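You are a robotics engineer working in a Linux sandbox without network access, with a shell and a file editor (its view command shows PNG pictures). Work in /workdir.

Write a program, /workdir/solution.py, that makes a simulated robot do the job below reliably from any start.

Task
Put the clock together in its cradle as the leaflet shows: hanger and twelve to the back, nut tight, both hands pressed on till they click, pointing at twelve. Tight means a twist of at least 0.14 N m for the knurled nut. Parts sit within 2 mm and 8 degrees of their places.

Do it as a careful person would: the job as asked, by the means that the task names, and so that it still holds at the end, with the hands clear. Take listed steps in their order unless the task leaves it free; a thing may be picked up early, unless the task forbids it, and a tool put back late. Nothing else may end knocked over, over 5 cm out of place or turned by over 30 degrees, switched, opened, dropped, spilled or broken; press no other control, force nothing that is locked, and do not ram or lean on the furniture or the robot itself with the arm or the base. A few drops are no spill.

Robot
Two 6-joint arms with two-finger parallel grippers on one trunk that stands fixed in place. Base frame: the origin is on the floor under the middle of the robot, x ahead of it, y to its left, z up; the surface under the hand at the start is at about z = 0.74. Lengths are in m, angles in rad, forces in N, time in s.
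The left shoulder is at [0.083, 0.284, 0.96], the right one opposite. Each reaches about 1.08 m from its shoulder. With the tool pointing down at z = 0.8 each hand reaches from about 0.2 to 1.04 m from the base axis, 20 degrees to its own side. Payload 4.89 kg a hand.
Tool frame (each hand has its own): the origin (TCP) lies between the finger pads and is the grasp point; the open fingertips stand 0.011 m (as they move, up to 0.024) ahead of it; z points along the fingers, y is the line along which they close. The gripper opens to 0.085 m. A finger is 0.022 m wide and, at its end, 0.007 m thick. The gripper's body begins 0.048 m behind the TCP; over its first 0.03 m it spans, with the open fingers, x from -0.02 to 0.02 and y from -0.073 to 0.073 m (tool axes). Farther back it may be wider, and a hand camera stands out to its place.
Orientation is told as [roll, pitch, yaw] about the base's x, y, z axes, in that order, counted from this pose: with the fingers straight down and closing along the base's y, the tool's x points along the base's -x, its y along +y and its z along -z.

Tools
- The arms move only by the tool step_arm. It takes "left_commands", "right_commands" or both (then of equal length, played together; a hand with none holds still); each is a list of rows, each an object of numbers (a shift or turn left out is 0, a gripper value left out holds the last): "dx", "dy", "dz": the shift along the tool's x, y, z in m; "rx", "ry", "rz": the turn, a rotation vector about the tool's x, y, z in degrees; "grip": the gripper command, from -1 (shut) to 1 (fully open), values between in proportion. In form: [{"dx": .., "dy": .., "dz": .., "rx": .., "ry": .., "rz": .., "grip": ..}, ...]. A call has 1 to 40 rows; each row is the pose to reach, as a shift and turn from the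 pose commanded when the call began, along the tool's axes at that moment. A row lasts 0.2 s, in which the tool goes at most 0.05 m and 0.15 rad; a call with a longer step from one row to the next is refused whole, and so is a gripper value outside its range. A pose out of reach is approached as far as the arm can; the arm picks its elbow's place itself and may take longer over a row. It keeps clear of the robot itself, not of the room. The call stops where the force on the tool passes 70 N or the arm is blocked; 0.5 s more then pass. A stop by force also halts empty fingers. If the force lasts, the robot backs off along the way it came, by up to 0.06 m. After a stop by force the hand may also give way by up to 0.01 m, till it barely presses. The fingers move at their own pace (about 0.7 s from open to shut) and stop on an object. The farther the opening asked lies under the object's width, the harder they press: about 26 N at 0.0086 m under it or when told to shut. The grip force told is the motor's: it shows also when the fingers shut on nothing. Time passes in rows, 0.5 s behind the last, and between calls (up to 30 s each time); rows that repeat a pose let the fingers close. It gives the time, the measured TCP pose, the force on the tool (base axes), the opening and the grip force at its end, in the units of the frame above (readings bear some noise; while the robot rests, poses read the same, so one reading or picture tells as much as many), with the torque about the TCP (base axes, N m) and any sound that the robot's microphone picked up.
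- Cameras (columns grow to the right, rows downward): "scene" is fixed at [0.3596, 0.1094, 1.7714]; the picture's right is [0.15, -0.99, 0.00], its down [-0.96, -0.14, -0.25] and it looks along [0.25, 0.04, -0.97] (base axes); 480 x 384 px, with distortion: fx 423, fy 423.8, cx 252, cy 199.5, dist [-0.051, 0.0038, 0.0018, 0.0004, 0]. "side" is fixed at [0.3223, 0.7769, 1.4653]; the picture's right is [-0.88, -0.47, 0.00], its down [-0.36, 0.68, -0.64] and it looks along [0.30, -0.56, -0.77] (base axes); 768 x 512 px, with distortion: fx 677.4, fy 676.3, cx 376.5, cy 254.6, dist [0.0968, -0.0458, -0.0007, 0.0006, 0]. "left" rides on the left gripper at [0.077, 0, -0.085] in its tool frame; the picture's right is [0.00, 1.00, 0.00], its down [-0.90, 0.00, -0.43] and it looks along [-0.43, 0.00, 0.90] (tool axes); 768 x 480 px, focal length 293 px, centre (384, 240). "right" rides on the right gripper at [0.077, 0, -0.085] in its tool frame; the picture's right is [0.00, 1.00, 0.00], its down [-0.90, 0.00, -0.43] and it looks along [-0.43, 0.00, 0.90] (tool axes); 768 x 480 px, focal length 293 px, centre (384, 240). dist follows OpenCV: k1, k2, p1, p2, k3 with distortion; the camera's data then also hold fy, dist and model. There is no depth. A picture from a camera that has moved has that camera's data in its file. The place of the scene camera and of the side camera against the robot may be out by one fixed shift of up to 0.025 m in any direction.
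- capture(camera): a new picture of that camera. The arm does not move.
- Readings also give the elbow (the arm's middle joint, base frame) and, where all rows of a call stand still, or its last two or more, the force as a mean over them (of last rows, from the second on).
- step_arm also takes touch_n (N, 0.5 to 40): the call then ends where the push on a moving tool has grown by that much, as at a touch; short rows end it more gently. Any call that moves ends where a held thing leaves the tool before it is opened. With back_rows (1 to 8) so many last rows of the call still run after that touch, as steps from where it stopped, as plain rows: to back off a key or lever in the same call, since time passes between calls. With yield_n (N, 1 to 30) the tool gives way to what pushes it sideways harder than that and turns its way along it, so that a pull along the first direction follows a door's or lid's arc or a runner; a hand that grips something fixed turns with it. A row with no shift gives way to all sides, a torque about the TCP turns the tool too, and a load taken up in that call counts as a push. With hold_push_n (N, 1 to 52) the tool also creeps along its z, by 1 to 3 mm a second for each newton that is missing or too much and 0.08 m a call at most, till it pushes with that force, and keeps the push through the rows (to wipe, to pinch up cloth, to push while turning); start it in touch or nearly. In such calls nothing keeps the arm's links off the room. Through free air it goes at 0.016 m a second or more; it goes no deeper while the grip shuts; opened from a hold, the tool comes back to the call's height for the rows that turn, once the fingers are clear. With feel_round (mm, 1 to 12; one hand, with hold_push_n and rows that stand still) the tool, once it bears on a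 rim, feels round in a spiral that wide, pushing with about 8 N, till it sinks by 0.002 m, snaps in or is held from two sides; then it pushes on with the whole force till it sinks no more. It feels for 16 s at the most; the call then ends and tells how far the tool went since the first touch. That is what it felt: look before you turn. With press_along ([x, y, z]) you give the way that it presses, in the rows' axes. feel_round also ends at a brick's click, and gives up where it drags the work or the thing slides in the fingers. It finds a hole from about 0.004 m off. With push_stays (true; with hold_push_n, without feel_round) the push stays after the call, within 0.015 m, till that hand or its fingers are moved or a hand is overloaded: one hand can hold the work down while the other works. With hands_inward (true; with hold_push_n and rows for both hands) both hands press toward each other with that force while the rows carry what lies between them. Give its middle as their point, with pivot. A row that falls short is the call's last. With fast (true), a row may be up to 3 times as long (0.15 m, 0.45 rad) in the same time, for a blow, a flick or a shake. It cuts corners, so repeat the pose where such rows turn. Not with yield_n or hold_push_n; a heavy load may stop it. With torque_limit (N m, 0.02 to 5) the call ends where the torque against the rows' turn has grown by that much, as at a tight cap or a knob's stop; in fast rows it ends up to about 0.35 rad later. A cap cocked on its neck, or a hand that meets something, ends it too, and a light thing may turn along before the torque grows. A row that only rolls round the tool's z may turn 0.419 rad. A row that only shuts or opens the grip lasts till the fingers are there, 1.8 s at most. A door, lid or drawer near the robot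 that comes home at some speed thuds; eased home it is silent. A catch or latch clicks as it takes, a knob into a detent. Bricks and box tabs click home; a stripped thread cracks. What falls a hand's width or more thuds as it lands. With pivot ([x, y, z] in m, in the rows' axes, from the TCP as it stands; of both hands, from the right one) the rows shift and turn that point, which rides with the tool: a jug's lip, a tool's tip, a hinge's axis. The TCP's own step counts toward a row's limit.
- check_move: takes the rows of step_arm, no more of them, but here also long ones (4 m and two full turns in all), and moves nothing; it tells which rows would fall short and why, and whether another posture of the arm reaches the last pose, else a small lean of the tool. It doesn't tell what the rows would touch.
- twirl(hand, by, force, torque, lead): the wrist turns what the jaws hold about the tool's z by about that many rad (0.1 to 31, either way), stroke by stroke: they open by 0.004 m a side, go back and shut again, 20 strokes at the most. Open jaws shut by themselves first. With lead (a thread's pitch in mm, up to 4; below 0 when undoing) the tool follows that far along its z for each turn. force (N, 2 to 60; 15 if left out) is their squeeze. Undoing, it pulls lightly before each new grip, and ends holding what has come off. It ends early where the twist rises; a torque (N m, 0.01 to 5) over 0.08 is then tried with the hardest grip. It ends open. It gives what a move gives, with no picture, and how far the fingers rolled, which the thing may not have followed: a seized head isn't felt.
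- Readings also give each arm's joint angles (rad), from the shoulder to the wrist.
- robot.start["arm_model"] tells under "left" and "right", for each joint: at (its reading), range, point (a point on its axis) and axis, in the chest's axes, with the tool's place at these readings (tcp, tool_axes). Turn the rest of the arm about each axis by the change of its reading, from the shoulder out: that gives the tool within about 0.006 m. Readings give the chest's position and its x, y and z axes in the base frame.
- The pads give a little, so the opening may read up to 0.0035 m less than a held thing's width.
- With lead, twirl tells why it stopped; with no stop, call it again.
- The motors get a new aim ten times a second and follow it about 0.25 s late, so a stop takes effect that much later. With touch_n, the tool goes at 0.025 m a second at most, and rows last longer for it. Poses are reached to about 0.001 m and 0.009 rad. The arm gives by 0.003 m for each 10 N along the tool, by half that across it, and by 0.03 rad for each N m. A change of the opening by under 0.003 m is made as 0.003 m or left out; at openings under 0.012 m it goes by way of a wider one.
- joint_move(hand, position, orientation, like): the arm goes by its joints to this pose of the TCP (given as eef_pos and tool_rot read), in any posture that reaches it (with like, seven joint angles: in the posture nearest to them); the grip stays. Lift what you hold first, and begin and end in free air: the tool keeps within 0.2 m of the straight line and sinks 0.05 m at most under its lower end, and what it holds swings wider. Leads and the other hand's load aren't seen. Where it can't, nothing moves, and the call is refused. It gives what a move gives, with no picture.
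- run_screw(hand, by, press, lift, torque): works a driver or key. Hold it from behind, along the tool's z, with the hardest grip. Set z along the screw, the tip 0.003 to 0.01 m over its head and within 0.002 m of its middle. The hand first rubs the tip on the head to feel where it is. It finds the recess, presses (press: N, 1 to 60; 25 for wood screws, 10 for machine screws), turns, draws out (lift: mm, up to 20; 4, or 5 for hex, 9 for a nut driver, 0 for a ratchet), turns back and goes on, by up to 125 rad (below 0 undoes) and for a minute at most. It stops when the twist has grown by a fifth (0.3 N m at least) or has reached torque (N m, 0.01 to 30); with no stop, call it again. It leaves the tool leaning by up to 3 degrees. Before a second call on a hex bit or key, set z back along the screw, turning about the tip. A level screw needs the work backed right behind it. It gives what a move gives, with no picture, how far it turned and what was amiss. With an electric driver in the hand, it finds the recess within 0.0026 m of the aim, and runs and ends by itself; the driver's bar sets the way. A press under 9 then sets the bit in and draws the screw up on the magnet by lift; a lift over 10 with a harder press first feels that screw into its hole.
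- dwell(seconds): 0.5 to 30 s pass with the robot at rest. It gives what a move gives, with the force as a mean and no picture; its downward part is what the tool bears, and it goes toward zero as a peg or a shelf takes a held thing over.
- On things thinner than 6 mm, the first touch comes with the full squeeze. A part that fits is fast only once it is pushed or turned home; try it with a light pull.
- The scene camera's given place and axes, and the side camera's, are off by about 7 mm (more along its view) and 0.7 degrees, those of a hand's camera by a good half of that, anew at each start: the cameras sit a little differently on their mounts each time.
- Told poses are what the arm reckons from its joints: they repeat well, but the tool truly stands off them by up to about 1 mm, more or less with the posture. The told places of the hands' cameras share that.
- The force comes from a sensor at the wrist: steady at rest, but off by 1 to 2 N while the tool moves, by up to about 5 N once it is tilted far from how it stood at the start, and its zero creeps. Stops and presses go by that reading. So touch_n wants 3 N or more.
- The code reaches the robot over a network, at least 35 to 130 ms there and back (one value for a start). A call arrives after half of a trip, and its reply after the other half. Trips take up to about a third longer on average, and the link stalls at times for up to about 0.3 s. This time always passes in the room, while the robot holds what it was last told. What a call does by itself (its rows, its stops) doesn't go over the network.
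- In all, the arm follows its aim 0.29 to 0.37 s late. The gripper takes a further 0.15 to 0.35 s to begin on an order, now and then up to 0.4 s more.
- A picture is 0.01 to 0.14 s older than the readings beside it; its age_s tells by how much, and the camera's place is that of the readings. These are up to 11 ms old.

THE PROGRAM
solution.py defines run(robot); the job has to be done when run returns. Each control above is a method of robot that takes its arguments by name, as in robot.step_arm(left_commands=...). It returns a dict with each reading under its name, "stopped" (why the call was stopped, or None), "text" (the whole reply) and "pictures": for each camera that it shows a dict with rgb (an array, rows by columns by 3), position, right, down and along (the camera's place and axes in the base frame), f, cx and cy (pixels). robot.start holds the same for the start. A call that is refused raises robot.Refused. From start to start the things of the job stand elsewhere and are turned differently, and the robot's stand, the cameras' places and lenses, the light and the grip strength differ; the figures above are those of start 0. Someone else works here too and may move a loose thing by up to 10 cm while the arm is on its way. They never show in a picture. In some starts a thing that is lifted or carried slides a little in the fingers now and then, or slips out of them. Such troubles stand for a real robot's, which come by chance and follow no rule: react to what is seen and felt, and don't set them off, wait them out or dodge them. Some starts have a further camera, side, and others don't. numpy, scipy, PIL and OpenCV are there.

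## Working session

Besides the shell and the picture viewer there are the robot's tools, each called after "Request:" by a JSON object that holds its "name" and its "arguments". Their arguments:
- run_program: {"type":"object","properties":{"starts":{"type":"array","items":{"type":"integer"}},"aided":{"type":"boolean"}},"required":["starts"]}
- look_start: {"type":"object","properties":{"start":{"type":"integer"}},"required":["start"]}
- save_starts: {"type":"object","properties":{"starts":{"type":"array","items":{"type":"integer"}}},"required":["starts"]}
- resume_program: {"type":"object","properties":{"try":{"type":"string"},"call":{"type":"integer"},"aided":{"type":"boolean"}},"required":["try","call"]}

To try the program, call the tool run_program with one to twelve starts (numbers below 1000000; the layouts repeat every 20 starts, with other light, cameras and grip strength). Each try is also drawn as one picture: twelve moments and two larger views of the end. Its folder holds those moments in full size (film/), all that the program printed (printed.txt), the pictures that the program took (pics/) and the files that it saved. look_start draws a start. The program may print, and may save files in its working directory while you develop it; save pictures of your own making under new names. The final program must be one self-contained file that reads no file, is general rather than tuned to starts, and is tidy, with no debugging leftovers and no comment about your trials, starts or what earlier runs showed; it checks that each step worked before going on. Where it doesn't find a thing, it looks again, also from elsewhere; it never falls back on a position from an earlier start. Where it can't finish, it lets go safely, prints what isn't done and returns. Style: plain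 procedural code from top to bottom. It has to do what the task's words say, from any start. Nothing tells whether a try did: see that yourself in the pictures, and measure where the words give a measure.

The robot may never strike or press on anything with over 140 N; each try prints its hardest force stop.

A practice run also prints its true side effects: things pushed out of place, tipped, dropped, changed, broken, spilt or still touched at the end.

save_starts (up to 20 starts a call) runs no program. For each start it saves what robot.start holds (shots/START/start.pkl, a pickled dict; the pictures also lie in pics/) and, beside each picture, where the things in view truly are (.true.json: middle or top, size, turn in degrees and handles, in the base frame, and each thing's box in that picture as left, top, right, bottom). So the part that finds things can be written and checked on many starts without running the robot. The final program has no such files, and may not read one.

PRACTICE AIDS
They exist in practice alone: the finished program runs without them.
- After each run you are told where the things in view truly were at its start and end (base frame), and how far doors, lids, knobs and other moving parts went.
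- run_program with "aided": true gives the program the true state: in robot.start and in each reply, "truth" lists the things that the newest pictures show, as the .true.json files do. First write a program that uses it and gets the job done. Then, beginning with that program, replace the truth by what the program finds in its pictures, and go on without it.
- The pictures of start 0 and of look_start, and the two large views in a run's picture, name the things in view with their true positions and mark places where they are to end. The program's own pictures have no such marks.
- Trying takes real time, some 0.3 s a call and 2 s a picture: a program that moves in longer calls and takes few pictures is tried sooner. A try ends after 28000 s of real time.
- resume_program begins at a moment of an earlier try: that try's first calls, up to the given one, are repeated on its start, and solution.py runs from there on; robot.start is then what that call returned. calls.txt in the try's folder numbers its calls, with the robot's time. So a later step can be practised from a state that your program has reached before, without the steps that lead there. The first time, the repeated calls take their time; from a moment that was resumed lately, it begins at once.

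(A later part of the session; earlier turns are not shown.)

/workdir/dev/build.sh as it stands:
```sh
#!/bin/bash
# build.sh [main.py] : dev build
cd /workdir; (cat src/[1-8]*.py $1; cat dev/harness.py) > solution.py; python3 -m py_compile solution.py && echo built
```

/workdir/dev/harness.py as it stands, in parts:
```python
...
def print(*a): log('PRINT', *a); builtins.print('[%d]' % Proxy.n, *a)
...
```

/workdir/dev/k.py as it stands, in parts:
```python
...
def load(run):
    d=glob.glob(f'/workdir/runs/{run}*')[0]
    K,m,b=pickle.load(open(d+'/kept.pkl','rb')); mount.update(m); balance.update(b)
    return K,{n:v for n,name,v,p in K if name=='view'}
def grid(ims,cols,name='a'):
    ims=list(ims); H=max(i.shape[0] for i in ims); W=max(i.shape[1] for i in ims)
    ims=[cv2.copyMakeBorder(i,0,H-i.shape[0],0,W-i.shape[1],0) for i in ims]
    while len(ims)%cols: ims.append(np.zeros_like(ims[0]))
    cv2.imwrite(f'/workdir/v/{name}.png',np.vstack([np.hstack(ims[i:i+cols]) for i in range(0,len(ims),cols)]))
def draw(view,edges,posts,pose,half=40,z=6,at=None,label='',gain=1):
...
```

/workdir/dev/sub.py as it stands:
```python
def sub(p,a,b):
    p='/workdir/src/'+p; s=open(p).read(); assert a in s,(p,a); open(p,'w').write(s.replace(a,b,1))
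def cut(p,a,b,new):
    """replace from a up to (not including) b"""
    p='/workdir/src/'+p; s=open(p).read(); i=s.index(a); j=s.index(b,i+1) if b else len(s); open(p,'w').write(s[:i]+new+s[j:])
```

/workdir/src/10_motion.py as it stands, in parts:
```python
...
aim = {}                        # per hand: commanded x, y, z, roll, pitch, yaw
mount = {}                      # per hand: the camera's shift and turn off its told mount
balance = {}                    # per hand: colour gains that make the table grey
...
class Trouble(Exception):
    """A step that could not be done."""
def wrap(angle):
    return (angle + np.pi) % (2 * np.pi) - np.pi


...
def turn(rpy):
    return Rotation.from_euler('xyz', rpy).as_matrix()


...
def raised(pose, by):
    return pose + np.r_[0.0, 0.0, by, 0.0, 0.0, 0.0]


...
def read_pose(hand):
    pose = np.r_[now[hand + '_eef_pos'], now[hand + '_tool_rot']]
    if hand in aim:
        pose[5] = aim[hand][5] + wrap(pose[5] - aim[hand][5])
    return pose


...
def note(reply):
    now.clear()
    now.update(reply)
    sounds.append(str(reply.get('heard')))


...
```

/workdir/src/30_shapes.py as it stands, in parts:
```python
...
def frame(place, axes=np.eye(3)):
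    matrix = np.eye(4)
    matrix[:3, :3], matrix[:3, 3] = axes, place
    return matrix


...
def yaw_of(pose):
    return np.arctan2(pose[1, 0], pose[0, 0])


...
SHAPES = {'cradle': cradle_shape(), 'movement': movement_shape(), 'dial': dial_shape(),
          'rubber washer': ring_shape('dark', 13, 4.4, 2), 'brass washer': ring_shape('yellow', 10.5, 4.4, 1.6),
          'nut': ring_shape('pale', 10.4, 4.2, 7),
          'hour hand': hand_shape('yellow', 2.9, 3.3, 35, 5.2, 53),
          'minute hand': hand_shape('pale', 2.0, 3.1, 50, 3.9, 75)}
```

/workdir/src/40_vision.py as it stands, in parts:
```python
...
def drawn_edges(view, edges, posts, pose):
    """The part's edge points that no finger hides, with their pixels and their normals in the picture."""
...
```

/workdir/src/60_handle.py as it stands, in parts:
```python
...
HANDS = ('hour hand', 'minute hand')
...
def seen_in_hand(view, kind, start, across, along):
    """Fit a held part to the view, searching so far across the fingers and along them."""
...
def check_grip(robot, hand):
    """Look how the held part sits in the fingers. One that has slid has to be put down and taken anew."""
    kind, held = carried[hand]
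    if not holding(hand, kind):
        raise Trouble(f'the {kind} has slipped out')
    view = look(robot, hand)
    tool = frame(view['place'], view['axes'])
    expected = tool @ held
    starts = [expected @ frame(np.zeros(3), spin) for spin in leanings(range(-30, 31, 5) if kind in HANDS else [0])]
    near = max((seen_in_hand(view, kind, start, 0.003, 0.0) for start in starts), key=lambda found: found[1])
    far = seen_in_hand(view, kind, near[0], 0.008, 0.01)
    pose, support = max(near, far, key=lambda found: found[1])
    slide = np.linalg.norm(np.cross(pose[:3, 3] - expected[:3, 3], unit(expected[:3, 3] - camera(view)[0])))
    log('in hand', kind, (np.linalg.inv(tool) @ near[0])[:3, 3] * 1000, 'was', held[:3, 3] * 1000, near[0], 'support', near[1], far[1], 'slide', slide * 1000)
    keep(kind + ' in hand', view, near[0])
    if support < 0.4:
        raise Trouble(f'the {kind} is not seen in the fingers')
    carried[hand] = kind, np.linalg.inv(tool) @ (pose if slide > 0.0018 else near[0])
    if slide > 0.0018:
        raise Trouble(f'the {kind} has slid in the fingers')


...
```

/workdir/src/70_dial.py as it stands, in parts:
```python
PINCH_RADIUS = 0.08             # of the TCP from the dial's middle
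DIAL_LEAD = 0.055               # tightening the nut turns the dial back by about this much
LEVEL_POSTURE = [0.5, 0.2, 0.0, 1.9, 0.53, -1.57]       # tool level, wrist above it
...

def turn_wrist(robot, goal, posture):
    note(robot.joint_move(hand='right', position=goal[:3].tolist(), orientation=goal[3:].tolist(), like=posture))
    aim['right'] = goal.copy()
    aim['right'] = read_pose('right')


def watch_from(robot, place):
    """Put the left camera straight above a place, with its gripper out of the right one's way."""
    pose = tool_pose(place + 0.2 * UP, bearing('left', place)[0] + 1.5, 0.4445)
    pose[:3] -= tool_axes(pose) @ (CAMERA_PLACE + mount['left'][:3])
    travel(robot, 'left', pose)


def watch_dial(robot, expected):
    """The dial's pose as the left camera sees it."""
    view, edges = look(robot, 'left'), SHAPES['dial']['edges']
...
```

```bash
cd /workdir; sed -n '/checkpoint minute/,$p' runs/041_start42/log.txt | cut -c1-200 | head -30; sed -n '/^34[6-9] /p;/^35[0-9] /p;/^36[0-4] /p;/^37[1-7] /p' runs/041_start42/trace.txt | cut -c1-170; sed -n '/^20[5-9] /p;/^21[0-9] /p' runs/041_start42/trace.txt | cut -c1-170
```

```text
[337] ==== checkpoint minute hand robot t 750.600 real 1126.479
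[341] locate minute hand [ 627.9 -147.   761.5] yaw -30.2 tilt 0.0
[345] low look [ 627.5 -146.7  761.4] yaw -30.2 tilt 0.0 0.779 yaw -15.852 lean 0.000
[345]       truth minute hand [ 653. -162.  758.] yaw -30.000 tilt 0 z [0.755, 0.761]
[347] at depth [-0.5 -0.   0.1 -2.   0.  -1.3] 0.776
[347]       truth minute hand [ 653. -162.  758.] yaw -30.000 tilt 0 z [0.755, 0.761]
[349] side 0.730 0.689
[350] in hand minute hand [ 0.1  0.2 18.7] was [-0.5  0.2 18.7] [ 626.9 -146.5  786.4] yaw -63.6 tilt 1.3 support 0.667 0.683 slide 0.485
[350]       truth minute hand in hand [ 653. -162.  783.] yaw -31.000 tilt 0 z [0.78, 0.786]
[353] in hand minute hand [ 0.2  0.2 18.7] was [ 0.1  0.2 18.7] [635.2 169.9 866.3] yaw -17.9 tilt 1.2 support 0.730 0.742 slide 0.107
[353]       truth minute hand in hand [661. 186. 863.] yaw 32.000 tilt 1 z [0.86, 0.866]
[355] lowered [-0.2 -0.5  3.8  4.   3.  -2.8]
[356] pushed {'yield_n': 1.0} [-0.8 -1.2  0.2  2.   0.  -1.8]
[362]     362 step_arm r t798 p[635.4 170.4 872.5] r[ 0.1  0.1 -0.9] F[-3.5 -2.2 17.3] w8.4 g0 {'hold_push_n': 18.0} | heard: snap
[370] on seat minute hand [635.4 170.  848.7] yaw 48.0 tilt 0.0 off [-0.1 -0.1  0.2] support 0.700 colour 0.971
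[370]       truth minute hand [655. 192. 846.] yaw 48.000 tilt 0 z [0.843, 0.849]
[370] shaft [635.4 170.  818. ] yaw -0.3 tilt 0.0
[375]     375 step_arm r t819 p[635.1 170.  868. ] r[-0.2  0.1 13.5] F[-0.9  0.3 -0.6] w14.0 g32 {'torque_limit': 0.15} | heard: pop
[376]     376 step_arm r t820 p[635.1 170.  868. ] r[-0.2  0.1 13.5] F[-1.   0.1 -0.3] w24.1 g0  | heard: snap
[377] PRINT The minute hand did not sit right.
[384] on seat minute hand [634.6 169.5 848.7] yaw -0.6 tilt 0.0 off [-0.8 -0.5  0.2] support 0.740 colour 0.963
[384]       truth minute hand [664. 169. 846.] yaw -1.000 tilt 0 z [0.843, 0.849]
[384] shaft [634.6 169.5 818. ] yaw -0.3 tilt 0.0
[391] on seat minute hand [634.8 169.7 848.9] yaw -0.7 tilt 0.0 off [0.2 0.2 0.4] support 0.743 colour 0.963
[391]       truth minute hand [664. 169. 846.] yaw -1.000 tilt 0 z [0.843, 0.849]
[391] shaft [634.8 169.7 818. ] yaw -0.3 tilt 0.0
[391] PRINT The clock is put together.
[395] miss right [-2.4  0.4 -0.2 -2.  -4.  -1. ]
[396] end, real 1281.999
346 step_arm r t770 p[ 627.  -146.7  780. ] r[ -0.1   0.  -15.9] F[-0.9  0.3  0.1] w26.9 g0 {'touch_n': 4.0} | 
348 step_arm r t771 p[ 627.  -146.7  780.1] r[ -0.1   0.  -15.9] F[-0.7  0.3  0.3] w14.0 g33  | 
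349 step_arm r t773 p[ 626.9 -146.8  805.1] r[ -0.1   0.1 -15.9] F[-0.5  0.3 -1.1] w14.0 g33  | 
351 step_arm r t776 p[615.  -20.1 805.4] r[ -0.1   0.  -15.9] F[-1.1 -0.2  0. ] w14.0 g32  | 
352 step_arm r t779 p[635.6 169.8 885. ] r[ 0.3 -0.1 46.8] F[-0.9 -0.4 -0.4] w14.0 g32  | 
354 step_arm r t781 p[635.7 169.7 877.7] r[ 0.1  0.2 63.8] F[-1.   0.1  0.3] w14.0 g33  | 
355 step_arm r t782 p[635.6 169.7 872.3] r[ 0.2  0.2 63.7] F[-1.4 -0.3  0.6] w14.0 g33 {'touch_n': 4.0} | stopped in row 4 (right hand): the force on the tool changed by 
356 step_arm r t785 p[635.  169.  868.7] r[ 0.1  0.  63.7] F[-0.9  0.5  5.7] w14.0 g33 {'hold_push_n': 7.0, 'yield_n': 1.0} | 
357 step_arm r t787 p[635.1 169.1 868.7] r[ 0.1  0.2 63.7] F[-1.1  0.1  0.2] w27.3 g0  | 
358 step_arm r t789 p[635.  169.1 910.7] r[ 0.1  0.2 63.7] F[-0.7  0.3 -1.1] w27.3 g0  | 
359 step_arm r t790 p[635.  169.1 910.7] r[ 0.1  0.2 63.7] F[-0.8  0.1 -1. ] w8.4 g0  | 
360 step_arm r t793 p[635.7 170.3 887.7] r[ 0.   0.3 -0.9] F[-0.8  0.3  0. ] w8.4 g0  | 
361 step_arm r t795 p[635.4 170.5 874. ] r[ 0.   0.3 -0.8] F[-0.4  0.4  1.1] w8.4 g0 {'touch_n': 4.0} | stopped in row 6 (right hand): the force on the tool changed by as
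362 step_arm r t798 p[635.4 170.4 872.5] r[ 0.1  0.1 -0.9] F[-3.5 -2.2 17.3] w8.4 g0 {'hold_push_n': 18.0} | heard: snap
363 step_arm r t800 p[635.4 170.6 912.7] r[ 0.   0.3 -0.8] F[-0.9  0.2 -0.5] w8.4 g0  | 
364 step_arm r t802 p[635.4 170.6 912.6] r[ 0.   0.3 -0.8] F[-0.9  0.5 -0.6] w50.4 g0  | 
371 step_arm r t812 p[635.9 169.8 918.8] r[ 0.  -0.1 57.1] F[-0.7  0.4 -0.6] w23.4 g0  | 
372 step_arm r t813 p[635.2 169.9 888.2] r[-0.1  0.3 62.1] F[-0.6  0.1  0.3] w23.4 g0  | 
373 step_arm r t815 p[635.5 169.9 867.9] r[-0.1  0.3 62.1] F[-0.6  0.4  0. ] w23.4 g0 {'touch_n': 4.0} | 
374 step_arm r t816 p[635.4 170.  867.9] r[-0.1  0.3 62.6] F[-0.8  0.6  0.2] w14.0 g33  | 
375 step_arm r t819 p[635.1 170.  868. ] r[-0.2  0.1 13.5] F[-0.9  0.3 -0.6] w14.0 g32 {'torque_limit': 0.15} | heard: pop
376 step_arm r t820 p[635.1 170.  868. ] r[-0.2  0.1 13.5] F[-1.   0.1 -0.3] w24.1 g0  | heard: snap
377 step_arm r t822 p[635.4 170.1 907.5] r[-0.2  0.  13.5] F[-0.7  0.4 -1.1] w24.1 g0  | 
206 step_arm r t352 p[555.8 167.3 821.6] r[ 90.7  -0.1 -68.4] F[-2.9 -3.4 -1.6] w18.9 g0  | 
207 step_arm r t354 p[514.2 150.4 821.5] r[ 90.7  -0.1 -68.4] F[-2.6 -2.8 -1.9] w18.9 g0  | 
208 step_arm l t359 p[ 398.7  658.6 1061. ] r[0.3 0.1 0.1] F[ 0.6 -0.5 -0.3] w85.1 g0  | 
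209 step_arm l t360 p[ 399.6  660.6 1059.9] r[-0.2  0.2  0.1] F[ 0.1 -1.2  0.2] w85.1 g0  | 
210 step_arm r t364 p[ 579.9 -100.8 1160.1] r[ 90.1   0.1 -55.5] F[-3.5 -2.  -2.7] w18.9 g0  | 
211 step_arm r t365 p[ 580.2 -100.6 1159.4] r[ 90.1   0.1 -55.5] F[-3.6 -2.1 -2.4] w24.1 g0  | 
212 step_arm r t368 p[ 547.  -122.9 1159.6] r[ 90.1   0.1 -55.5] F[-3.1 -2.5 -2.3] w24.1 g0 {'touch_n': 8.0} | 
213 step_arm r t371 p[ 579.9  -99.9 1159.5] r[ 90.1   0.1 -55.5] F[-3.  -2.7 -3. ] w24.1 g0  | 
214 joint_move r t375 p[ 580.6  -99.9 1159.9] r[0.  0.  0.1] F[-0.9  0.7 -0.9] w24.1 g0 {'position': [0.58, -0.1, 1.16], 'orientation': [0.0, 0.0, 0.0]} | 
215 step_arm l t377 p[ 400.1  660.6 1060.2] r[-0.2  0.2  0.1] F[-0.1 -0.5  0.8] w85.1 g0  | 
216 step_arm r t378 p[ 580.4 -100.  1160. ] r[0.  0.  0.1] F[-0.8  1.  -1. ] w24.1 g0  | 
217 step_arm r t379 p[ 580.3 -100.  1160. ] r[0.  0.  0.1] F[-0.7  0.9 -0.9] w50.0 g0  | 
218 step_arm r t383 p[634.8 168.5 934.5] r[ 0.1 -0.1 57.2] F[-0.6  0.  -0.3] w50.0 g0  | 
```

```bash
cd /workdir; cat dev/k.py; cat runs/041_start42/calls.txt | sed -n '205,216p' | cut -c1-250
```

```text
import glob,pickle,os,sys
for f in sorted(glob.glob('/workdir/src/[1-8]*.py')): exec(compile(open(f).read(),f,'exec'))
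np.set_printoptions(precision=2,suppress=True,linewidth=200)
def log(*a): pass
def keep(*a): pass
def load(run):
    d=glob.glob(f'/workdir/runs/{run}*')[0]
    K,m,b=pickle.load(open(d+'/kept.pkl','rb')); mount.update(m); balance.update(b)
    return K,{n:v for n,name,v,p in K if name=='view'}
def grid(ims,cols,name='a'):
    ims=list(ims); H=max(i.shape[0] for i in ims); W=max(i.shape[1] for i in ims)
    ims=[cv2.copyMakeBorder(i,0,H-i.shape[0],0,W-i.shape[1],0) for i in ims]
    while len(ims)%cols: ims.append(np.zeros_like(ims[0]))
    cv2.imwrite(f'/workdir/v/{name}.png',np.vstack([np.hstack(ims[i:i+cols]) for i in range(0,len(ims),cols)]))
def draw(view,edges,posts,pose,half=40,z=6,at=None,label='',gain=1):
    c=np.round(project(view,(pose[:3,3] if at is None else at)[None])[0]).astype(int)
    im=cv2.getRectSubPix(view['rgb'],(2*half+1,2*half+1),tuple(map(float,c)))[:,:,::-1]
    im=cv2.resize(im,None,fx=z,fy=z,interpolation=cv2.INTER_CUBIC if z>=1 else cv2.INTER_AREA)
    if gain!=1: im=(255*(im/255.)**(1/gain)).astype('u1')
    if edges or posts:
      for q in drawn_edges(view,edges,posts,pose)[1]:
        u=((q-c+half+.5)*z-.5).round().astype(int)
        if 0<=u[0]<im.shape[1] and 0<=u[1]<im.shape[0]: im[u[1],u[0]]=(0,0,255); im[max(u[1]-1,0),u[0]]=(0,0,255)
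    cv2.putText(im,str(label),(3,14),0,.5,(0,255,0)); return im
def tip(view): return view['place']+view['axes'][:,2]*0.022
if __name__=='__main__':
    # k.py run mode n...   mode: f full (half size), F full, t tip crop, p posed
    K,V=load(sys.argv[1]); mode=sys.argv[2]; ns=list(map(int,sys.argv[3:])); ims=[]
    for n in ns:
        if mode in 'fF':
            im=V[n]['rgb'][:,:,::-1].copy(); im=cv2.resize(im,None,fx=.6,fy=.6,interpolation=cv2.INTER_AREA) if mode=='f' else im; cv2.putText(im,str(n),(3,14),0,.5,(0,255,0)); ims.append(im)
        if mode=='t': ims.append(draw(V[n],[],[],np.eye(4),60,3,tip(V[n])+0.008*V[n]['axes'][:,2],n,1.3))
        if mode=='p':
            for m,name,v,p in K:
                if m==n and p is not None:
                    kind=name.replace(' in hand',''); sh=SHAPES.get(kind,{'edges':[],'posts':SHAFT}); half={'dial':160,'movement':90}.get(kind,45)
                    ims.append(draw(v,sh['edges']+sh.get('hanger',[]),sh.get('posts',[]),p,half,max(1,200//half),label=n,gain=1.3))
    grid(ims,min(len(ims),{'f':3,'F':2}.get(mode,4)))
205 351.0 s capture
206 352.4 s step_arm
207 354.4 s step_arm
208 359.1 s step_arm
209 360.4 s step_arm
210 364.1 s step_arm
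211 365.3 s step_arm
212 368.2 s step_arm
213 371.3 s step_arm
214 375.2 s joint_move
215 376.6 s step_arm
216 377.9 s step_arm
```

```bash
cd /workdir; cat > dev/t20.py <<'E'
from k import *
K,V=load('041_start42')
ims=[]
for m,name,v,p in K:
    if m in (350,353) and p is not None:
        sh=SHAPES['minute hand']; ims.append(draw(v,sh['edges'],[],p,150,2,label=m))
grid(ims,2)
E
PYTHONPATH=dev python3 dev/t20.py
```

```text
Traceback (most recent call last):
  File "/workdir/dev/t20.py", line 1, in <module>
    from k import *
  File "/workdir/dev/k.py", line 2, in <module>
    for f in sorted(glob.glob('/workdir/src/[1-8]*.py')): exec(compile(open(f).read(),f,'exec'))
                                                          ~~~~^^^^^^^^^^^^^^^^^^^^^^^^^^^^^^^^^^
  File "/workdir/src/10_motion.py", line 1, in <module>
    import cv2
ModuleNotFoundError: No module named 'cv2'
```

View /workdir/v/a.png

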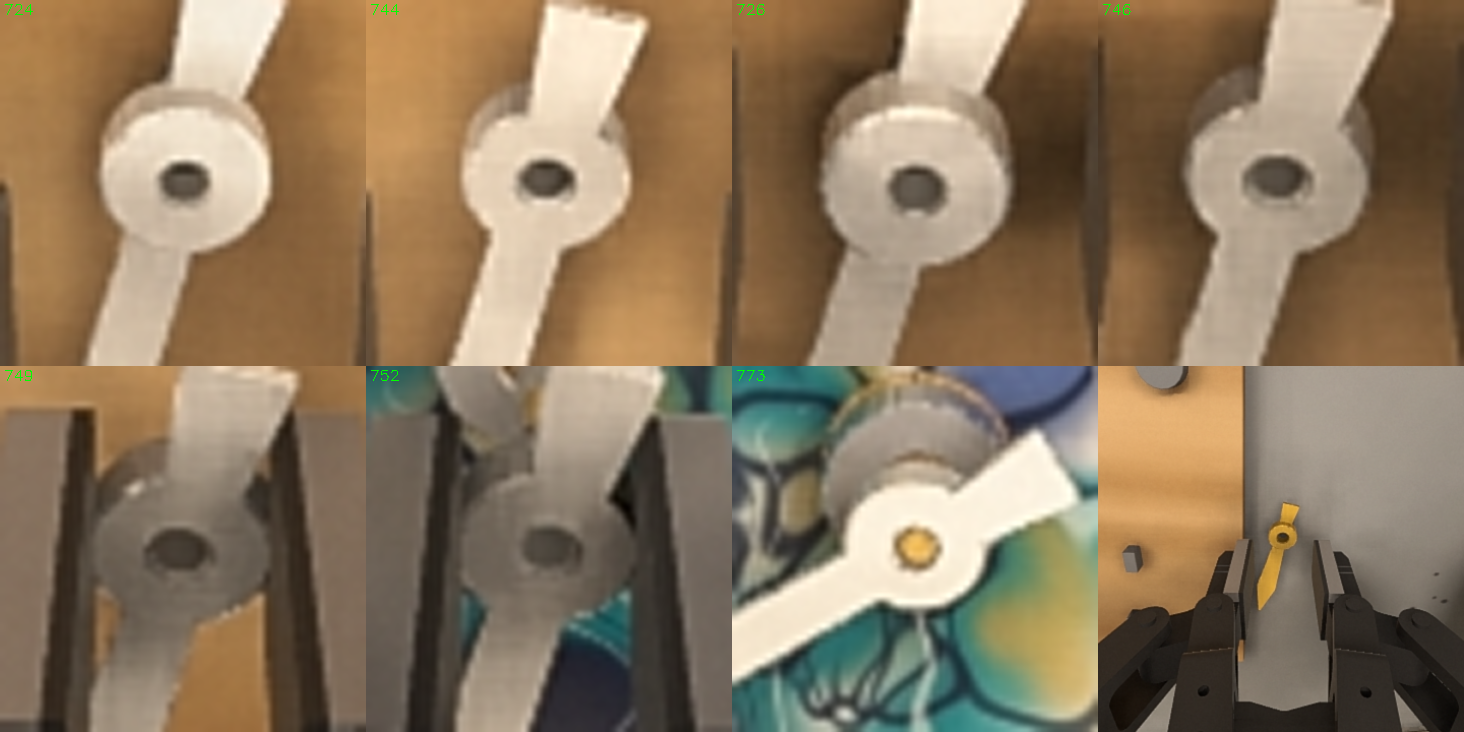

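```bash
cd /workdir; python3 dev/t20.py
```

```text
(no output)
```

View /workdir/v/a.png

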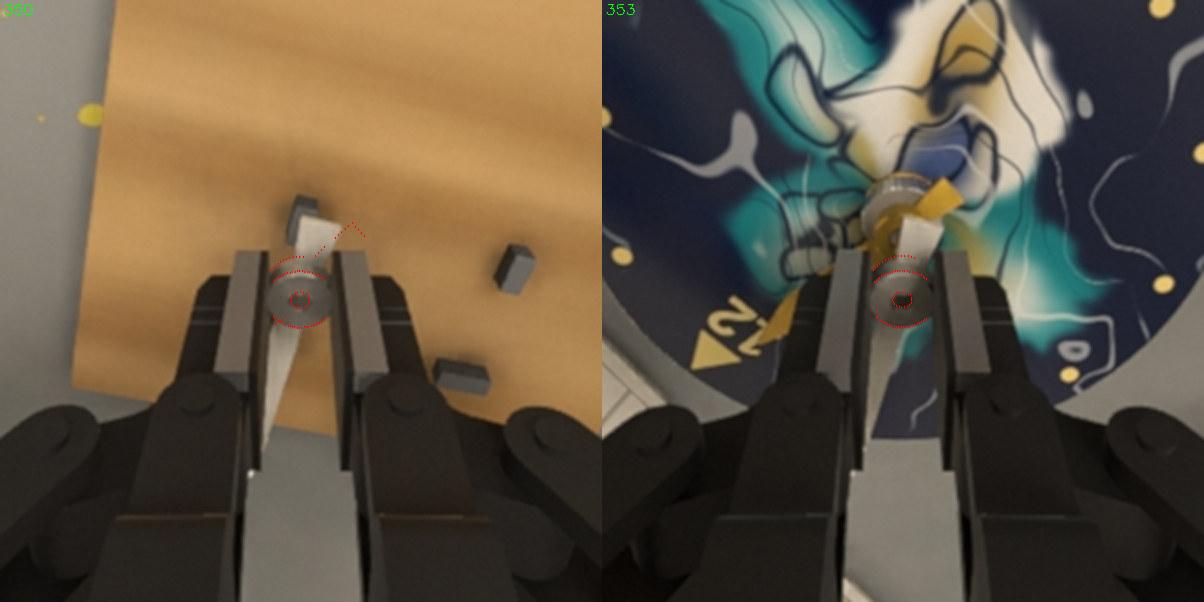

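```bash
cd /workdir; cat > dev/t21.py <<'E'
from k import *
import glob,sys
from multiprocessing import Pool
def job(d):
    K,m,b=pickle.load(open(d+'/kept.pkl','rb')); mount.update(m); balance.update(b)
    out=[];held=None
    for n,name,v,p in K:
        if name in HANDS and p is not None and v['place'][2]<0.79: held=np.linalg.inv(frame(v['place'],v['axes']))@p
        if name.endswith('hand in hand') and held is not None:
            kind=name[:-8]; t=v.get('truth',{}).get(kind)
            if not t: continue
            ex=frame(v['place'],v['axes'])@held
            res=[]
            for a in range(-30,31,5):
                pose,s=seen_in_hand(v,kind,ex@frame(np.zeros(3),turn([0,0,np.radians(a)])),0.003,0.0)
                res.append((a,pose,s,len(drawn_edges(v,SHAPES[kind]['edges'],[],pose)[0])))
            ty=np.radians(t['yaw']+90)
            e=lambda r: np.degrees(wrap(yaw_of(r[1])-ty))
            A=max(res,key=lambda r:r[2]); B=max(res,key=lambda r:r[2]*r[3]); C=max(res,key=lambda r:(r[2]-0.3)*r[3])
            rel=np.degrees(wrap(2*(ty-yaw_of(frame(0,v['axes']))))/2)
            out.append('%s %d %s rel %.0f exp %.1f | mean %.1f  sum %.1f  sum-.3 %.1f  s %.2f n %d'%(d[-11:],n,kind[:4],rel,np.degrees(wrap(yaw_of(ex)-ty)),e(A),e(B),e(C),C[2],C[3]))
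    return out
if __name__=='__main__':
    ds=[d for r in ('035','041') for d in sorted(glob.glob(f'/workdir/runs/{r}*'))]
    with Pool(6) as P:
        for o in P.map(job,ds): print('\n'.join(o))
E
nproc; time python3 dev/t21.py
```

```text
2
035_start13 342 hour rel 0 exp 0.0 | mean 0.0  sum 0.0  sum-.3 0.0  s 0.67 n 182
035_start13 342 hour rel 0 exp 0.0 | mean 0.0  sum 0.0  sum-.3 0.0  s 0.67 n 182
035_start13 376 hour rel 1 exp -1.0 | mean -0.5  sum -0.5  sum-.3 -0.5  s 0.72 n 182
035_start13 376 hour rel 1 exp -1.0 | mean -0.5  sum -0.5  sum-.3 -0.5  s 0.72 n 182
035_start13 410 hour rel 1 exp -0.5 | mean -0.2  sum -0.2  sum-.3 -0.2  s 0.73 n 182
035_start13 410 hour rel 1 exp -0.5 | mean -0.2  sum -0.2  sum-.3 -0.2  s 0.73 n 182
035_start13 413 hour rel 0 exp -0.3 | mean 0.1  sum 0.1  sum-.3 0.1  s 0.78 n 182
035_start13 447 hour rel 1 exp -0.8 | mean -0.4  sum -0.4  sum-.3 -0.4  s 0.76 n 182
035_start13 447 hour rel 1 exp -0.8 | mean -0.4  sum -0.4  sum-.3 -0.4  s 0.76 n 182
035_start13 481 hour rel 1 exp -0.5 | mean -0.2  sum -0.2  sum-.3 -0.2  s 0.73 n 183
035_start13 481 hour rel 1 exp -0.5 | mean -0.2  sum -0.2  sum-.3 -0.2  s 0.73 n 183
035_start13 515 hour rel 1 exp -1.3 | mean -0.4  sum -0.4  sum-.3 -0.4  s 0.74 n 182
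035_start13 515 hour rel 1 exp -1.3 | mean -0.4  sum -0.4  sum-.3 -0.4  s 0.74 n 182
035_start15 307 hour rel -0 exp -0.0 | mean 0.3  sum 0.3  sum-.3 0.3  s 0.78 n 184
035_start15 307 hour rel -0 exp -0.0 | mean 0.3  sum 0.3  sum-.3 0.3  s 0.78 n 184
035_start15 310 hour rel 7 exp -7.1 | mean 0.2  sum 0.2  sum-.3 0.2  s 0.70 n 169
035_start15 310 hour rel 7 exp -7.1 | mean 0.2  sum 0.2  sum-.3 0.2  s 0.70 n 169
035_start15 446 minu rel -0 exp -0.1 | mean -0.4  sum -0.4  sum-.3 -0.4  s 0.77 n 180
035_start15 446 minu rel -0 exp -0.1 | mean -0.4  sum -0.4  sum-.3 -0.4  s 0.77 n 180
035_start15 449 minu rel -0 exp 0.0 | mean -0.2  sum -0.2  sum-.3 -0.2  s 0.71 n 176
035_start15 449 minu rel -0 exp 0.0 | mean -0.2  sum -0.2  sum-.3 -0.2  s 0.71 n 176
035_start17 344 hour rel 0 exp -0.5 | mean -0.4  sum -0.4  sum-.3 -0.4  s 0.70 n 184
035_start17 344 hour rel 0 exp -0.5 | mean -0.4  sum -0.4  sum-.3 -0.4  s 0.70 n 184
035_start17 347 hour rel 0 exp -0.6 | mean -0.5  sum -0.5  sum-.3 -0.5  s 0.76 n 184
035_start17 347 hour rel 0 exp -0.6 | mean -0.5  sum -0.5  sum-.3 -0.5  s 0.76 n 184
035_start17 372 minu rel -0 exp 0.5 | mean 0.0  sum 0.0  sum-.3 0.0  s 0.78 n 189
035_start17 372 minu rel -0 exp 0.5 | mean 0.0  sum 0.0  sum-.3 0.0  s 0.78 n 189
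035_start17 375 minu rel 0 exp 0.1 | mean -0.4  sum -0.4  sum-.3 -0.4  s 0.66 n 191
035_start17 375 minu rel 0 exp 0.1 | mean -0.4  sum -0.4  sum-.3 -0.4  s 0.66 n 191
035_start19 260 hour rel 0 exp -0.5 | mean 0.3  sum 0.3  sum-.3 0.3  s 0.70 n 182
035_start19 260 hour rel 0 exp -0.5 | mean 0.3  sum 0.3  sum-.3 0.3  s 0.70 n 182
035_start19 263 hour rel 1 exp -1.0 | mean -0.3  sum -0.3  sum-.3 -0.3  s 0.78 n 183
035_start19 263 hour rel 1 exp -1.0 | mean -0.3  sum -0.3  sum-.3 -0.3  s 0.78 n 183
035_start19 289 minu rel -0 exp 0.5 | mean 0.1  sum 0.1  sum-.3 0.1  s 0.76 n 195
035_start19 289 minu rel -0 exp 0.5 | mean 0.1  sum 0.1  sum-.3 0.1  s 0.76 n 195
035_start19 292 minu rel -1 exp 0.8 | mean 0.3  sum 0.3  sum-.3 0.3  s 0.77 n 193
035_start19 292 minu rel -1 exp 0.8 | mean 0.3  sum 0.3  sum-.3 0.3  s 0.77 n 193
035_start22 282 hour rel 1 exp -1.1 | mean -0.2  sum -0.2  sum-.3 -0.2  s 0.79 n 184
035_start22 282 hour rel 1 exp -1.1 | mean -0.2  sum -0.2  sum-.3 -0.2  s 0.79 n 184
035_start22 285 hour rel 12 exp -11.9 | mean 0.3  sum 0.2  sum-.3 0.2  s 0.69 n 148
035_start22 285 hour rel 12 exp -11.9 | mean 0.3  sum 0.2  sum-.3 0.2  s 0.69 n 148
035_start22 332 minu rel 0 exp -0.2 | mean -0.5  sum -0.5  sum-.3 -0.5  s 0.76 n 184
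035_start22 332 minu rel 0 exp -0.2 | mean -0.5  sum -0.5  sum-.3 -0.5  s 0.76 n 184
035_start22 335 minu rel -0 exp 0.3 | mean 0.1  sum 0.1  sum-.3 0.1  s 0.79 n 182
035_start22 335 minu rel -0 exp 0.3 | mean 0.1  sum 0.1  sum-.3 0.1  s 0.79 n 182
035_start25 297 hour rel -0 exp 0.1 | mean -0.1  sum -0.1  sum-.3 -0.1  s 0.69 n 182
035_start25 297 hour rel -0 exp 0.1 | mean -0.1  sum -0.1  sum-.3 -0.1  s 0.69 n 182
035_start25 300 hour rel 0 exp -0.1 | mean -0.3  sum -0.3  sum-.3 -0.3  s 0.68 n 182
035_start25 300 hour rel 0 exp -0.1 | mean -0.3  sum -0.3  sum-.3 -0.3  s 0.68 n 182
035_start25 334 hour rel -1 exp 0.4 | mean 0.5  sum 0.5  sum-.3 0.5  s 0.70 n 181
035_start25 334 hour rel -1 exp 0.4 | mean 0.5  sum 0.5  sum-.3 0.5  s 0.70 n 181
035_start25 337 hour rel 0 exp -0.5 | mean -0.5  sum -0.5  sum-.3 -0.5  s 0.75 n 182
035_start25 337 hour rel 0 exp -0.5 | mean -0.5  sum -0.5  sum-.3 -0.5  s 0.75 n 182
035_start25 362 minu rel -0 exp 0.3 | mean 0.1  sum 0.1  sum-.3 0.1  s 0.75 n 184
035_start25 362 minu rel -0 exp 0.3 | mean 0.1  sum 0.1  sum-.3 0.1  s 0.75 n 184
035_start25 365 minu rel -0 exp 0.6 | mean 0.4  sum 0.4  sum-.3 0.4  s 0.63 n 185
035_start25 365 minu rel -0 exp 0.6 | mean 0.4  sum 0.4  sum-.3 0.4  s 0.63 n 185
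035_start29 346 hour rel -0 exp 0.2 | mean -0.2  sum -0.2  sum-.3 -0.2  s 0.61 n 184
035_start29 346 hour rel -0 exp 0.2 | mean -0.2  sum -0.2  sum-.3 -0.2  s 0.61 n 184
035_start29 349 hour rel -0 exp 0.3 | mean -0.0  sum -0.0  sum-.3 -0.0  s 0.78 n 184
035_start29 349 hour rel -0 exp 0.3 | mean -0.0  sum -0.0  sum-.3 -0.0  s 0.78 n 184
035_start29 374 minu rel 0 exp 0.2 | mean 0.2  sum 0.2  sum-.3 0.2  s 0.74 n 189
035_start29 374 minu rel 0 exp 0.2 | mean 0.2  sum 0.2  sum-.3 0.2  s 0.74 n 189
035_start29 377 minu rel -0 exp 0.5 | mean 0.5  sum 0.5  sum-.3 0.5  s 0.75 n 189
035_start29 377 minu rel -0 exp 0.5 | mean 0.5  sum 0.5  sum-.3 0.5  s 0.75 n 189
035_start38 340 hour rel 2 exp -2.3 | mean -0.4  sum -0.4  sum-.3 -0.4  s 0.70 n 182
035_start38 340 hour rel 2 exp -2.3 | mean -0.4  sum -0.4  sum-.3 -0.4  s 0.70 n 182
035_start38 343 hour rel 1 exp -1.6 | mean 0.3  sum 0.3  sum-.3 0.3  s 0.71 n 182
035_start38 343 hour rel 1 exp -1.6 | mean 0.3  sum 0.3  sum-.3 0.3  s 0.71 n 182
035_start38 411 minu rel -1 exp 0.7 | mean 0.4  sum 0.4  sum-.3 0.4  s 0.74 n 202
035_start38 411 minu rel -1 exp 0.7 | mean 0.4  sum 0.4  sum-.3 0.4  s 0.74 n 202
035_start38 414 minu rel -0 exp 0.0 | mean -0.3  sum -0.3  sum-.3 -0.3  s 0.70 n 199
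035_start38 414 minu rel -0 exp 0.0 | mean -0.3  sum -0.3  sum-.3 -0.3  s 0.70 n 199
041_start33 276 hour rel -14 exp -0.0 | mean -0.5  sum -0.5  sum-.3 -0.5  s 0.62 n 138
041_start33 279 hour rel -14 exp -0.0 | mean -0.6  sum -0.6  sum-.3 -0.6  s 0.69 n 137
041_start33 308 minu rel -15 exp 0.9 | mean 0.7  sum 0.7  sum-.3 0.7  s 0.65 n 128
041_start33 311 minu rel -15 exp 0.4 | mean -0.3  sum -0.3  sum-.3 -0.3  s 0.68 n 128
041_start41 288 hour rel -14 exp -0.6 | mean 0.2  sum 0.2  sum-.3 0.2  s 0.63 n 141
041_start41 291 hour rel -14 exp -0.7 | mean 0.3  sum 0.3  sum-.3 0.3  s 0.68 n 142
041_start41 320 minu rel -15 exp 0.8 | mean 0.2  sum 0.2  sum-.3 0.2  s 0.72 n 134
041_start41 323 minu rel -14 exp -0.0 | mean -0.1  sum -0.1  sum-.3 -0.1  s 0.65 n 135
041_start42 318 hour rel -14 exp -0.5 | mean -0.5  sum -0.5  sum-.3 -0.5  s 0.67 n 140
041_start42 321 hour rel -14 exp -0.7 | mean -1.0  sum -1.0  sum-.3 -1.0  s 0.78 n 141
041_start42 350 minu rel -15 exp 0.8 | mean -32.1  sum 1.0  sum-.3 1.0  s 0.66 n 135
041_start42 353 minu rel -15 exp 0.6 | mean 0.1  sum 0.1  sum-.3 0.1  s 0.72 n 134
041_start43 271 hour rel -14 exp -0.1 | mean -0.3  sum -0.3  sum-.3 -0.3  s 0.62 n 140
041_start43 274 hour rel -14 exp -0.5 | mean -0.4  sum -0.4  sum-.3 -0.4  s 0.68 n 140
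041_start43 304 minu rel -14 exp -0.3 | mean -0.5  sum -0.5  sum-.3 -0.5  s 0.70 n 136
041_start43 307 minu rel -15 exp 0.6 | mean 0.6  sum 0.6  sum-.3 0.6  s 0.63 n 136
041_start44 272 hour rel -14 exp -0.1 | mean -0.2  sum -0.2  sum-.3 -0.2  s 0.74 n 143
041_start44 274 hour rel -14 exp -0.3 | mean -0.4  sum -0.4  sum-.3 -0.4  s 0.74 n 143
041_start44 303 minu rel -14 exp -0.1 | mean 0.2  sum 0.2  sum-.3 0.2  s 0.67 n 141
041_start44 306 minu rel -14 exp -0.8 | mean -0.5  sum -0.5  sum-.3 -0.5  s 0.69 n 141
041_start44 313 minu rel -15 exp 0.2 | mean -0.7  sum -0.7  sum-.3 -0.7  s 0.80 n 135
041_start44 315 minu rel -14 exp 0.2 | mean -0.8  sum -0.8  sum-.3 -0.8  s 0.83 n 136
041_start46 289 hour rel -14 exp -0.1 | mean -0.3  sum -0.3  sum-.3 -0.3  s 0.74 n 137
041_start46 292 hour rel -14 exp 0.1 | mean -0.1  sum -0.1  sum-.3 -0.1  s 0.80 n 136
041_start46 322 minu rel -14 exp -0.1 | mean 0.5  sum 0.5  sum-.3 0.5  s 0.65 n 130
041_start46 325 minu rel -14 exp -0.9 | mean -0.9  sum -0.9  sum-.3 -0.9  s 0.79 n 129
041_start47 274 hour rel -14 exp 0.4 | mean -0.0  sum -0.0  sum-.3 -0.0  s 0.59 n 141
041_start47 277 hour rel -14 exp 0.6 | mean 0.6  sum 0.6  sum-.3 0.6  s 0.67 n 143
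041_start47 328 minu rel -14 exp -0.1 | mean 0.3  sum 0.3  sum-.3 0.3  s 0.66 n 138
041_start47 331 minu rel -15 exp 0.1 | mean 0.8  sum 0.8  sum-.3 0.8  s 0.62 n 138
041_start48 272 hour rel -14 exp 0.5 | mean -0.1  sum -0.1  sum-.3 -0.1  s 0.66 n 137
041_start48 276 hour rel -14 exp 0.1 | mean -0.3  sum -0.3  sum-.3 -0.3  s 0.68 n 138
041_start48 305 minu rel -14 exp 0.2 | mean 1.2  sum 1.2  sum-.3 1.2  s 0.69 n 137
041_start48 308 minu rel -14 exp -0.3 | mean -0.5  sum -0.5  sum-.3 -0.5  s 0.64 n 139
real	0m10.447s
user	0m17.563s
sys	0m2.414s
```

```bash
cd /workdir; cat > dev/e.py <<'E'
from sub import *
sub('60_handle.py',"""    near = max((seen_in_hand(view, kind, start, 0.003, 0.0) for start in starts), key=lambda found: found[1])
""","""    near = max((seen_in_hand(view, kind, start, 0.003, 0.0) for start in starts),
               key=lambda found: found[1] * len(drawn_edges(view, SHAPES[kind]['edges'], [], found[0])[0]))
""")
cut('70_dial.py','def turn_wrist','def watch_from','''def turn_wrist(robot, goal, posture):
    """Bring the right arm into another posture. If no way is found to the goal, try one near it."""
    for rise in (0.0, 0.03, -0.03, 0.06, -0.06):
        pose = raised(goal, rise)
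        try:
            note(robot.joint_move(hand='right', position=pose[:3].tolist(), orientation=pose[3:].tolist(), like=posture))
        except robot.Refused:
            continue
        aim['right'] = pose
        aim['right'] = read_pose('right')
        return
    raise Trouble('the wrist cannot be turned over')


''')
sub('70_dial.py','DIAL_LEAD = 0.055 ','DIAL_LEAD = 0.065 ')
E
python3 dev/e.py; dev/build.sh; rm -rf runs/041*/pics
```

```text
built
```

Request:
{"name": "run_program", "arguments": {"starts": [35,37,45,49,50,51,52,54], "aided": true}}

```text
start 35: the program ran to its end; ended at 747 s after 335 calls; force stops 0; side effects: none; picture: runs/042_start35/film.png
truly, at the start (base frame, m): clock movement middle [0.743, 0.03, 0.763], turned -95.0 degrees; rubber washer middle [0.557, -0.087, 0.756], turned -101.0 degrees; poured clock face middle [0.606, 0.312, 0.818], turned -41.0 degrees; brass washer middle [0.547, -0.141, 0.756], turned -101.0 degrees; knurled nut middle [0.622, -0.355, 0.744], turned 87.0 degrees; hour hand middle [0.659, -0.133, 0.758], turned -101.0 degrees; minute hand middle [0.658, -0.194, 0.758], turned -101.0 degrees; dial rest middle [0.606, 0.312, 0.777], turned -69.0 degrees; clock parts board middle [0.613, -0.154, 0.747], turned -101.0 degrees
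truly, at the end (base frame, m): clock movement middle [0.697, 0.12, 0.825], turned -90.0 degrees; rubber washer middle [0.686, 0.12, 0.819], turned -135.0 degrees; poured clock face middle [0.686, 0.12, 0.823], turned -90.0 degrees; brass washer middle [0.686, 0.12, 0.827], turned -136.0 degrees; knurled nut middle [0.686, 0.12, 0.831], turned 49.0 degrees; hour hand middle [0.704, 0.12, 0.839], turned -90.0 degrees; minute hand middle [0.715, 0.12, 0.846], turned -91.0 degrees
[330] The clock is put together.

start 37: the program ran to its end; ended at 1040 s after 476 calls; force stops 0; side effects: none; picture: runs/042_start37/film.png
truly, at the start (base frame, m): clock movement middle [0.626, 0.181, 0.763], turned -91.0 degrees; rubber washer middle [0.609, -0.179, 0.756], turned -71.0 degrees; poured clock face middle [0.715, 0.297, 0.818], turned -52.0 degrees; brass washer middle [0.626, -0.231, 0.756], turned -71.0 degrees; knurled nut middle [0.711, -0.382, 0.744], turned 91.0 degrees; hour hand middle [0.719, -0.168, 0.758], turned -71.0 degrees; minute hand middle [0.749, -0.221, 0.758], turned -71.0 degrees; clock parts board middle [0.691, -0.209, 0.747], turned -71.0 degrees; dial rest middle [0.715, 0.297, 0.777], turned -80.0 degrees
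truly, at the end (base frame, m): clock movement middle [0.747, 0.07, 0.825], turned -89.0 degrees; rubber washer middle [0.735, 0.07, 0.819], turned -104.0 degrees; poured clock face middle [0.736, 0.07, 0.823], turned -90.0 degrees; brass washer middle [0.736, 0.07, 0.827], turned -115.0 degrees; knurled nut middle [0.736, 0.07, 0.831], turned 130.0 degrees; hour hand middle [0.754, 0.069, 0.839], turned -92.0 degrees; minute hand middle [0.765, 0.07, 0.846], turned -89.0 degrees
[329] With the minute hand: the right arm stopped: stopped in row 8 (right hand): the held thing left the tool; the commanded pose is now the measured one.
[471] The clock is put together.

start 45: the program ran to its end; ended at 706 s after 326 calls; force stops 0; side effects: none; picture: runs/042_start45/film.png
truly, at the start (base frame, m): clock movement middle [0.643, -0.145, 0.763], turned -83.0 degrees; rubber washer middle [0.736, -0.243, 0.756], turned -111.0 degrees; poured clock face middle [0.683, 0.277, 0.818], turned -35.0 degrees; brass washer middle [0.717, -0.294, 0.756], turned -111.0 degrees; knurled nut middle [0.627, -0.447, 0.744], turned 2.0 degrees; hour hand middle [0.829, -0.305, 0.758], turned -111.0 degrees; minute hand middle [0.818, -0.365, 0.758], turned -111.0 degrees; dial rest middle [0.683, 0.277, 0.777], turned -63.0 degrees; clock parts board middle [0.78, -0.318, 0.747], turned -111.0 degrees
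truly, at the end (base frame, m): clock movement middle [0.747, -0.03, 0.825], turned -90.0 degrees; rubber washer middle [0.736, -0.03, 0.819], turned -133.0 degrees; poured clock face middle [0.735, -0.03, 0.823], turned -89.0 degrees; brass washer middle [0.736, -0.03, 0.827], turned -136.0 degrees; knurled nut middle [0.736, -0.03, 0.831], turned -27.0 degrees; hour hand middle [0.754, -0.03, 0.839], turned -90.0 degrees; minute hand middle [0.765, -0.03, 0.846], turned -89.0 degrees
[322] The clock is put together.

start 49: the program ran to its end; ended at 856 s after 378 calls; force stops 0; side effects: none; picture: runs/042_start49/film.png
truly, at the start (base frame, m): clock movement middle [0.598, -0.171, 0.763], turned -150.0 degrees; rubber washer middle [0.517, -0.369, 0.756], turned -72.0 degrees; poured clock face middle [0.555, 0.225, 0.818], turned -36.0 degrees; brass washer middle [0.534, -0.421, 0.756], turned -72.0 degrees; knurled nut middle [0.638, -0.484, 0.748], turned 105.0 degrees; hour hand middle [0.628, -0.359, 0.758], turned -72.0 degrees; minute hand middle [0.657, -0.412, 0.758], turned -72.0 degrees; dial rest middle [0.555, 0.225, 0.777], turned -64.0 degrees; clock parts board middle [0.598, -0.4, 0.747], turned -72.0 degrees; leaflet middle [0.87, 0.066, 0.873], turned -80.0 degrees
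truly, at the end (base frame, m): clock movement middle [0.646, -0.03, 0.825], turned -88.0 degrees; rubber washer middle [0.635, -0.03, 0.819], turned -100.0 degrees; poured clock face middle [0.635, -0.029, 0.823], turned -87.0 degrees; brass washer middle [0.635, -0.029, 0.827], turned -86.0 degrees; knurled nut middle [0.635, -0.03, 0.831], turned 89.0 degrees; hour hand middle [0.654, -0.03, 0.838], turned -91.0 degrees; minute hand middle [0.665, -0.031, 0.846], turned -91.0 degrees; clock parts board middle [0.598, -0.4, 0.747], turned -72.0 degrees
[327] The hour hand did not sit right.
[373] The clock is put together.

start 50: the program ran to its end; ended at 841 s after 395 calls; force stops 0; side effects: none; picture: runs/042_start50/film.png
truly, at the start (base frame, m): clock movement middle [0.722, -0.145, 0.763], turned 135.0 degrees; rubber washer middle [0.503, -0.319, 0.756], turned -90.0 degrees; poured clock face middle [0.641, 0.192, 0.818], turned -59.0 degrees; brass washer middle [0.503, -0.374, 0.756], turned -90.0 degrees; knurled nut middle [0.711, -0.55, 0.744], turned -9.0 degrees; hour hand middle [0.611, -0.345, 0.758], turned -90.0 degrees; minute hand middle [0.622, -0.405, 0.758], turned -90.0 degrees; dial rest middle [0.641, 0.192, 0.777], turned -87.0 degrees; clock parts board middle [0.571, -0.374, 0.747], turned -90.0 degrees
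truly, at the end (base frame, m): clock movement middle [0.696, -0.03, 0.825], turned -89.0 degrees; rubber washer middle [0.685, -0.03, 0.819], turned -110.0 degrees; poured clock face middle [0.685, -0.03, 0.823], turned -91.0 degrees; brass washer middle [0.685, -0.03, 0.827], turned -110.0 degrees; knurled nut middle [0.685, -0.03, 0.831], turned -44.0 degrees; hour hand middle [0.704, -0.031, 0.839], turned -92.0 degrees; minute hand middle [0.715, -0.03, 0.846], turned -90.0 degrees; clock parts board middle [0.571, -0.374, 0.747], turned -90.0 degrees
[228] With the nut: the right arm stopped: stopped in row 4 (right hand): the held thing left the tool; the commanded pose is now the measured one.
[264] With the nut: the right arm stopped: stopped in row 4 (right hand): the held thing left the tool; the commanded pose is now the measured one.
[390] The clock is put together.

start 51: the program ran to its end; ended at 821 s after 362 calls; force stops 0; side effects: none; picture: runs/042_start51/film.png
truly, at the start (base frame, m): clock movement middle [0.801, 0.066, 0.763], turned 6.0 degrees; rubber washer middle [0.777, -0.1, 0.756], turned -96.0 degrees; poured clock face middle [0.662, 0.362, 0.818], turned -89.0 degrees; brass washer middle [0.771, -0.154, 0.756], turned -96.0 degrees; knurled nut middle [0.628, -0.28, 0.744], turned 147.0 degrees; hour hand middle [0.882, -0.136, 0.758], turned -96.0 degrees; minute hand middle [0.887, -0.197, 0.758], turned -96.0 degrees; dial rest middle [0.662, 0.362, 0.777], turned -117.0 degrees
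truly, at the end (base frame, m): clock movement middle [0.746, 0.17, 0.825], turned -88.0 degrees; rubber washer middle [0.735, 0.17, 0.819], turned -132.0 degrees; poured clock face middle [0.735, 0.171, 0.823], turned -91.0 degrees; brass washer middle [0.735, 0.17, 0.827], turned -134.0 degrees; knurled nut middle [0.735, 0.17, 0.831], turned 109.0 degrees; hour hand middle [0.754, 0.169, 0.839], turned -92.0 degrees; minute hand middle [0.765, 0.17, 0.846], turned -90.0 degrees
[358] The clock is put together.

start 52: the program ran to its end; ended at 752 s after 349 calls; force stops 0; side effects: none; picture: runs/042_start52/film.png
truly, at the start (base frame, m): clock movement middle [0.575, 0.113, 0.763], turned 31.0 degrees; rubber washer middle [0.503, -0.13, 0.756], turned -82.0 degrees; poured clock face middle [0.604, 0.343, 0.818], turned -89.0 degrees; brass washer middle [0.511, -0.184, 0.756], turned -82.0 degrees; knurled nut middle [0.611, -0.322, 0.744], turned 140.0 degrees; hour hand middle [0.614, -0.14, 0.758], turned -82.0 degrees; minute hand middle [0.633, -0.198, 0.758], turned -82.0 degrees; dial rest middle [0.604, 0.343, 0.777], turned -117.0 degrees; clock parts board middle [0.578, -0.175, 0.747], turned -82.0 degrees; leaflet middle [0.918, 0.037, 0.873], turned -93.0 degrees
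truly, at the end (base frame, m): clock movement middle [0.696, 0.12, 0.825], turned -88.0 degrees; rubber washer middle [0.685, 0.12, 0.819], turned -117.0 degrees; poured clock face middle [0.685, 0.119, 0.823], turned -88.0 degrees; brass washer middle [0.685, 0.12, 0.827], turned -117.0 degrees; knurled nut middle [0.685, 0.12, 0.831], turned 108.0 degrees; hour hand middle [0.703, 0.121, 0.839], turned -87.0 degrees; minute hand middle [0.714, 0.12, 0.846], turned -91.0 degrees
[331] The minute hand did not sit right.
[345] The clock is put together.

start 54: the program ran to its end; ended at 765 s after 349 calls; force stops 0; side effects: none; picture: runs/042_start54/film.png
truly, at the start (base frame, m): clock movement middle [0.853, -0.009, 0.763], turned -58.0 degrees; rubber washer middle [0.644, -0.165, 0.756], turned -96.0 degrees; poured clock face middle [0.732, 0.29, 0.818], turned -92.0 degrees; brass washer middle [0.638, -0.22, 0.756], turned -96.0 degrees; knurled nut middle [0.711, -0.388, 0.744], turned -8.0 degrees; hour hand middle [0.749, -0.201, 0.758], turned -96.0 degrees; minute hand middle [0.754, -0.262, 0.758], turned -96.0 degrees; dial rest middle [0.732, 0.29, 0.777], turned -120.0 degrees; clock parts board middle [0.706, -0.227, 0.747], turned -96.0 degrees
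truly, at the end (base frame, m): clock movement middle [0.796, 0.07, 0.825], turned -89.0 degrees; rubber washer middle [0.786, 0.07, 0.819], turned -124.0 degrees; poured clock face middle [0.786, 0.07, 0.823], turned -88.0 degrees; brass washer middle [0.786, 0.07, 0.827], turned -124.0 degrees; knurled nut middle [0.785, 0.07, 0.831], turned -40.0 degrees; hour hand middle [0.804, 0.071, 0.839], turned -89.0 degrees; minute hand middle [0.815, 0.071, 0.846], turned -88.0 degrees
[344] The clock is put together.
```

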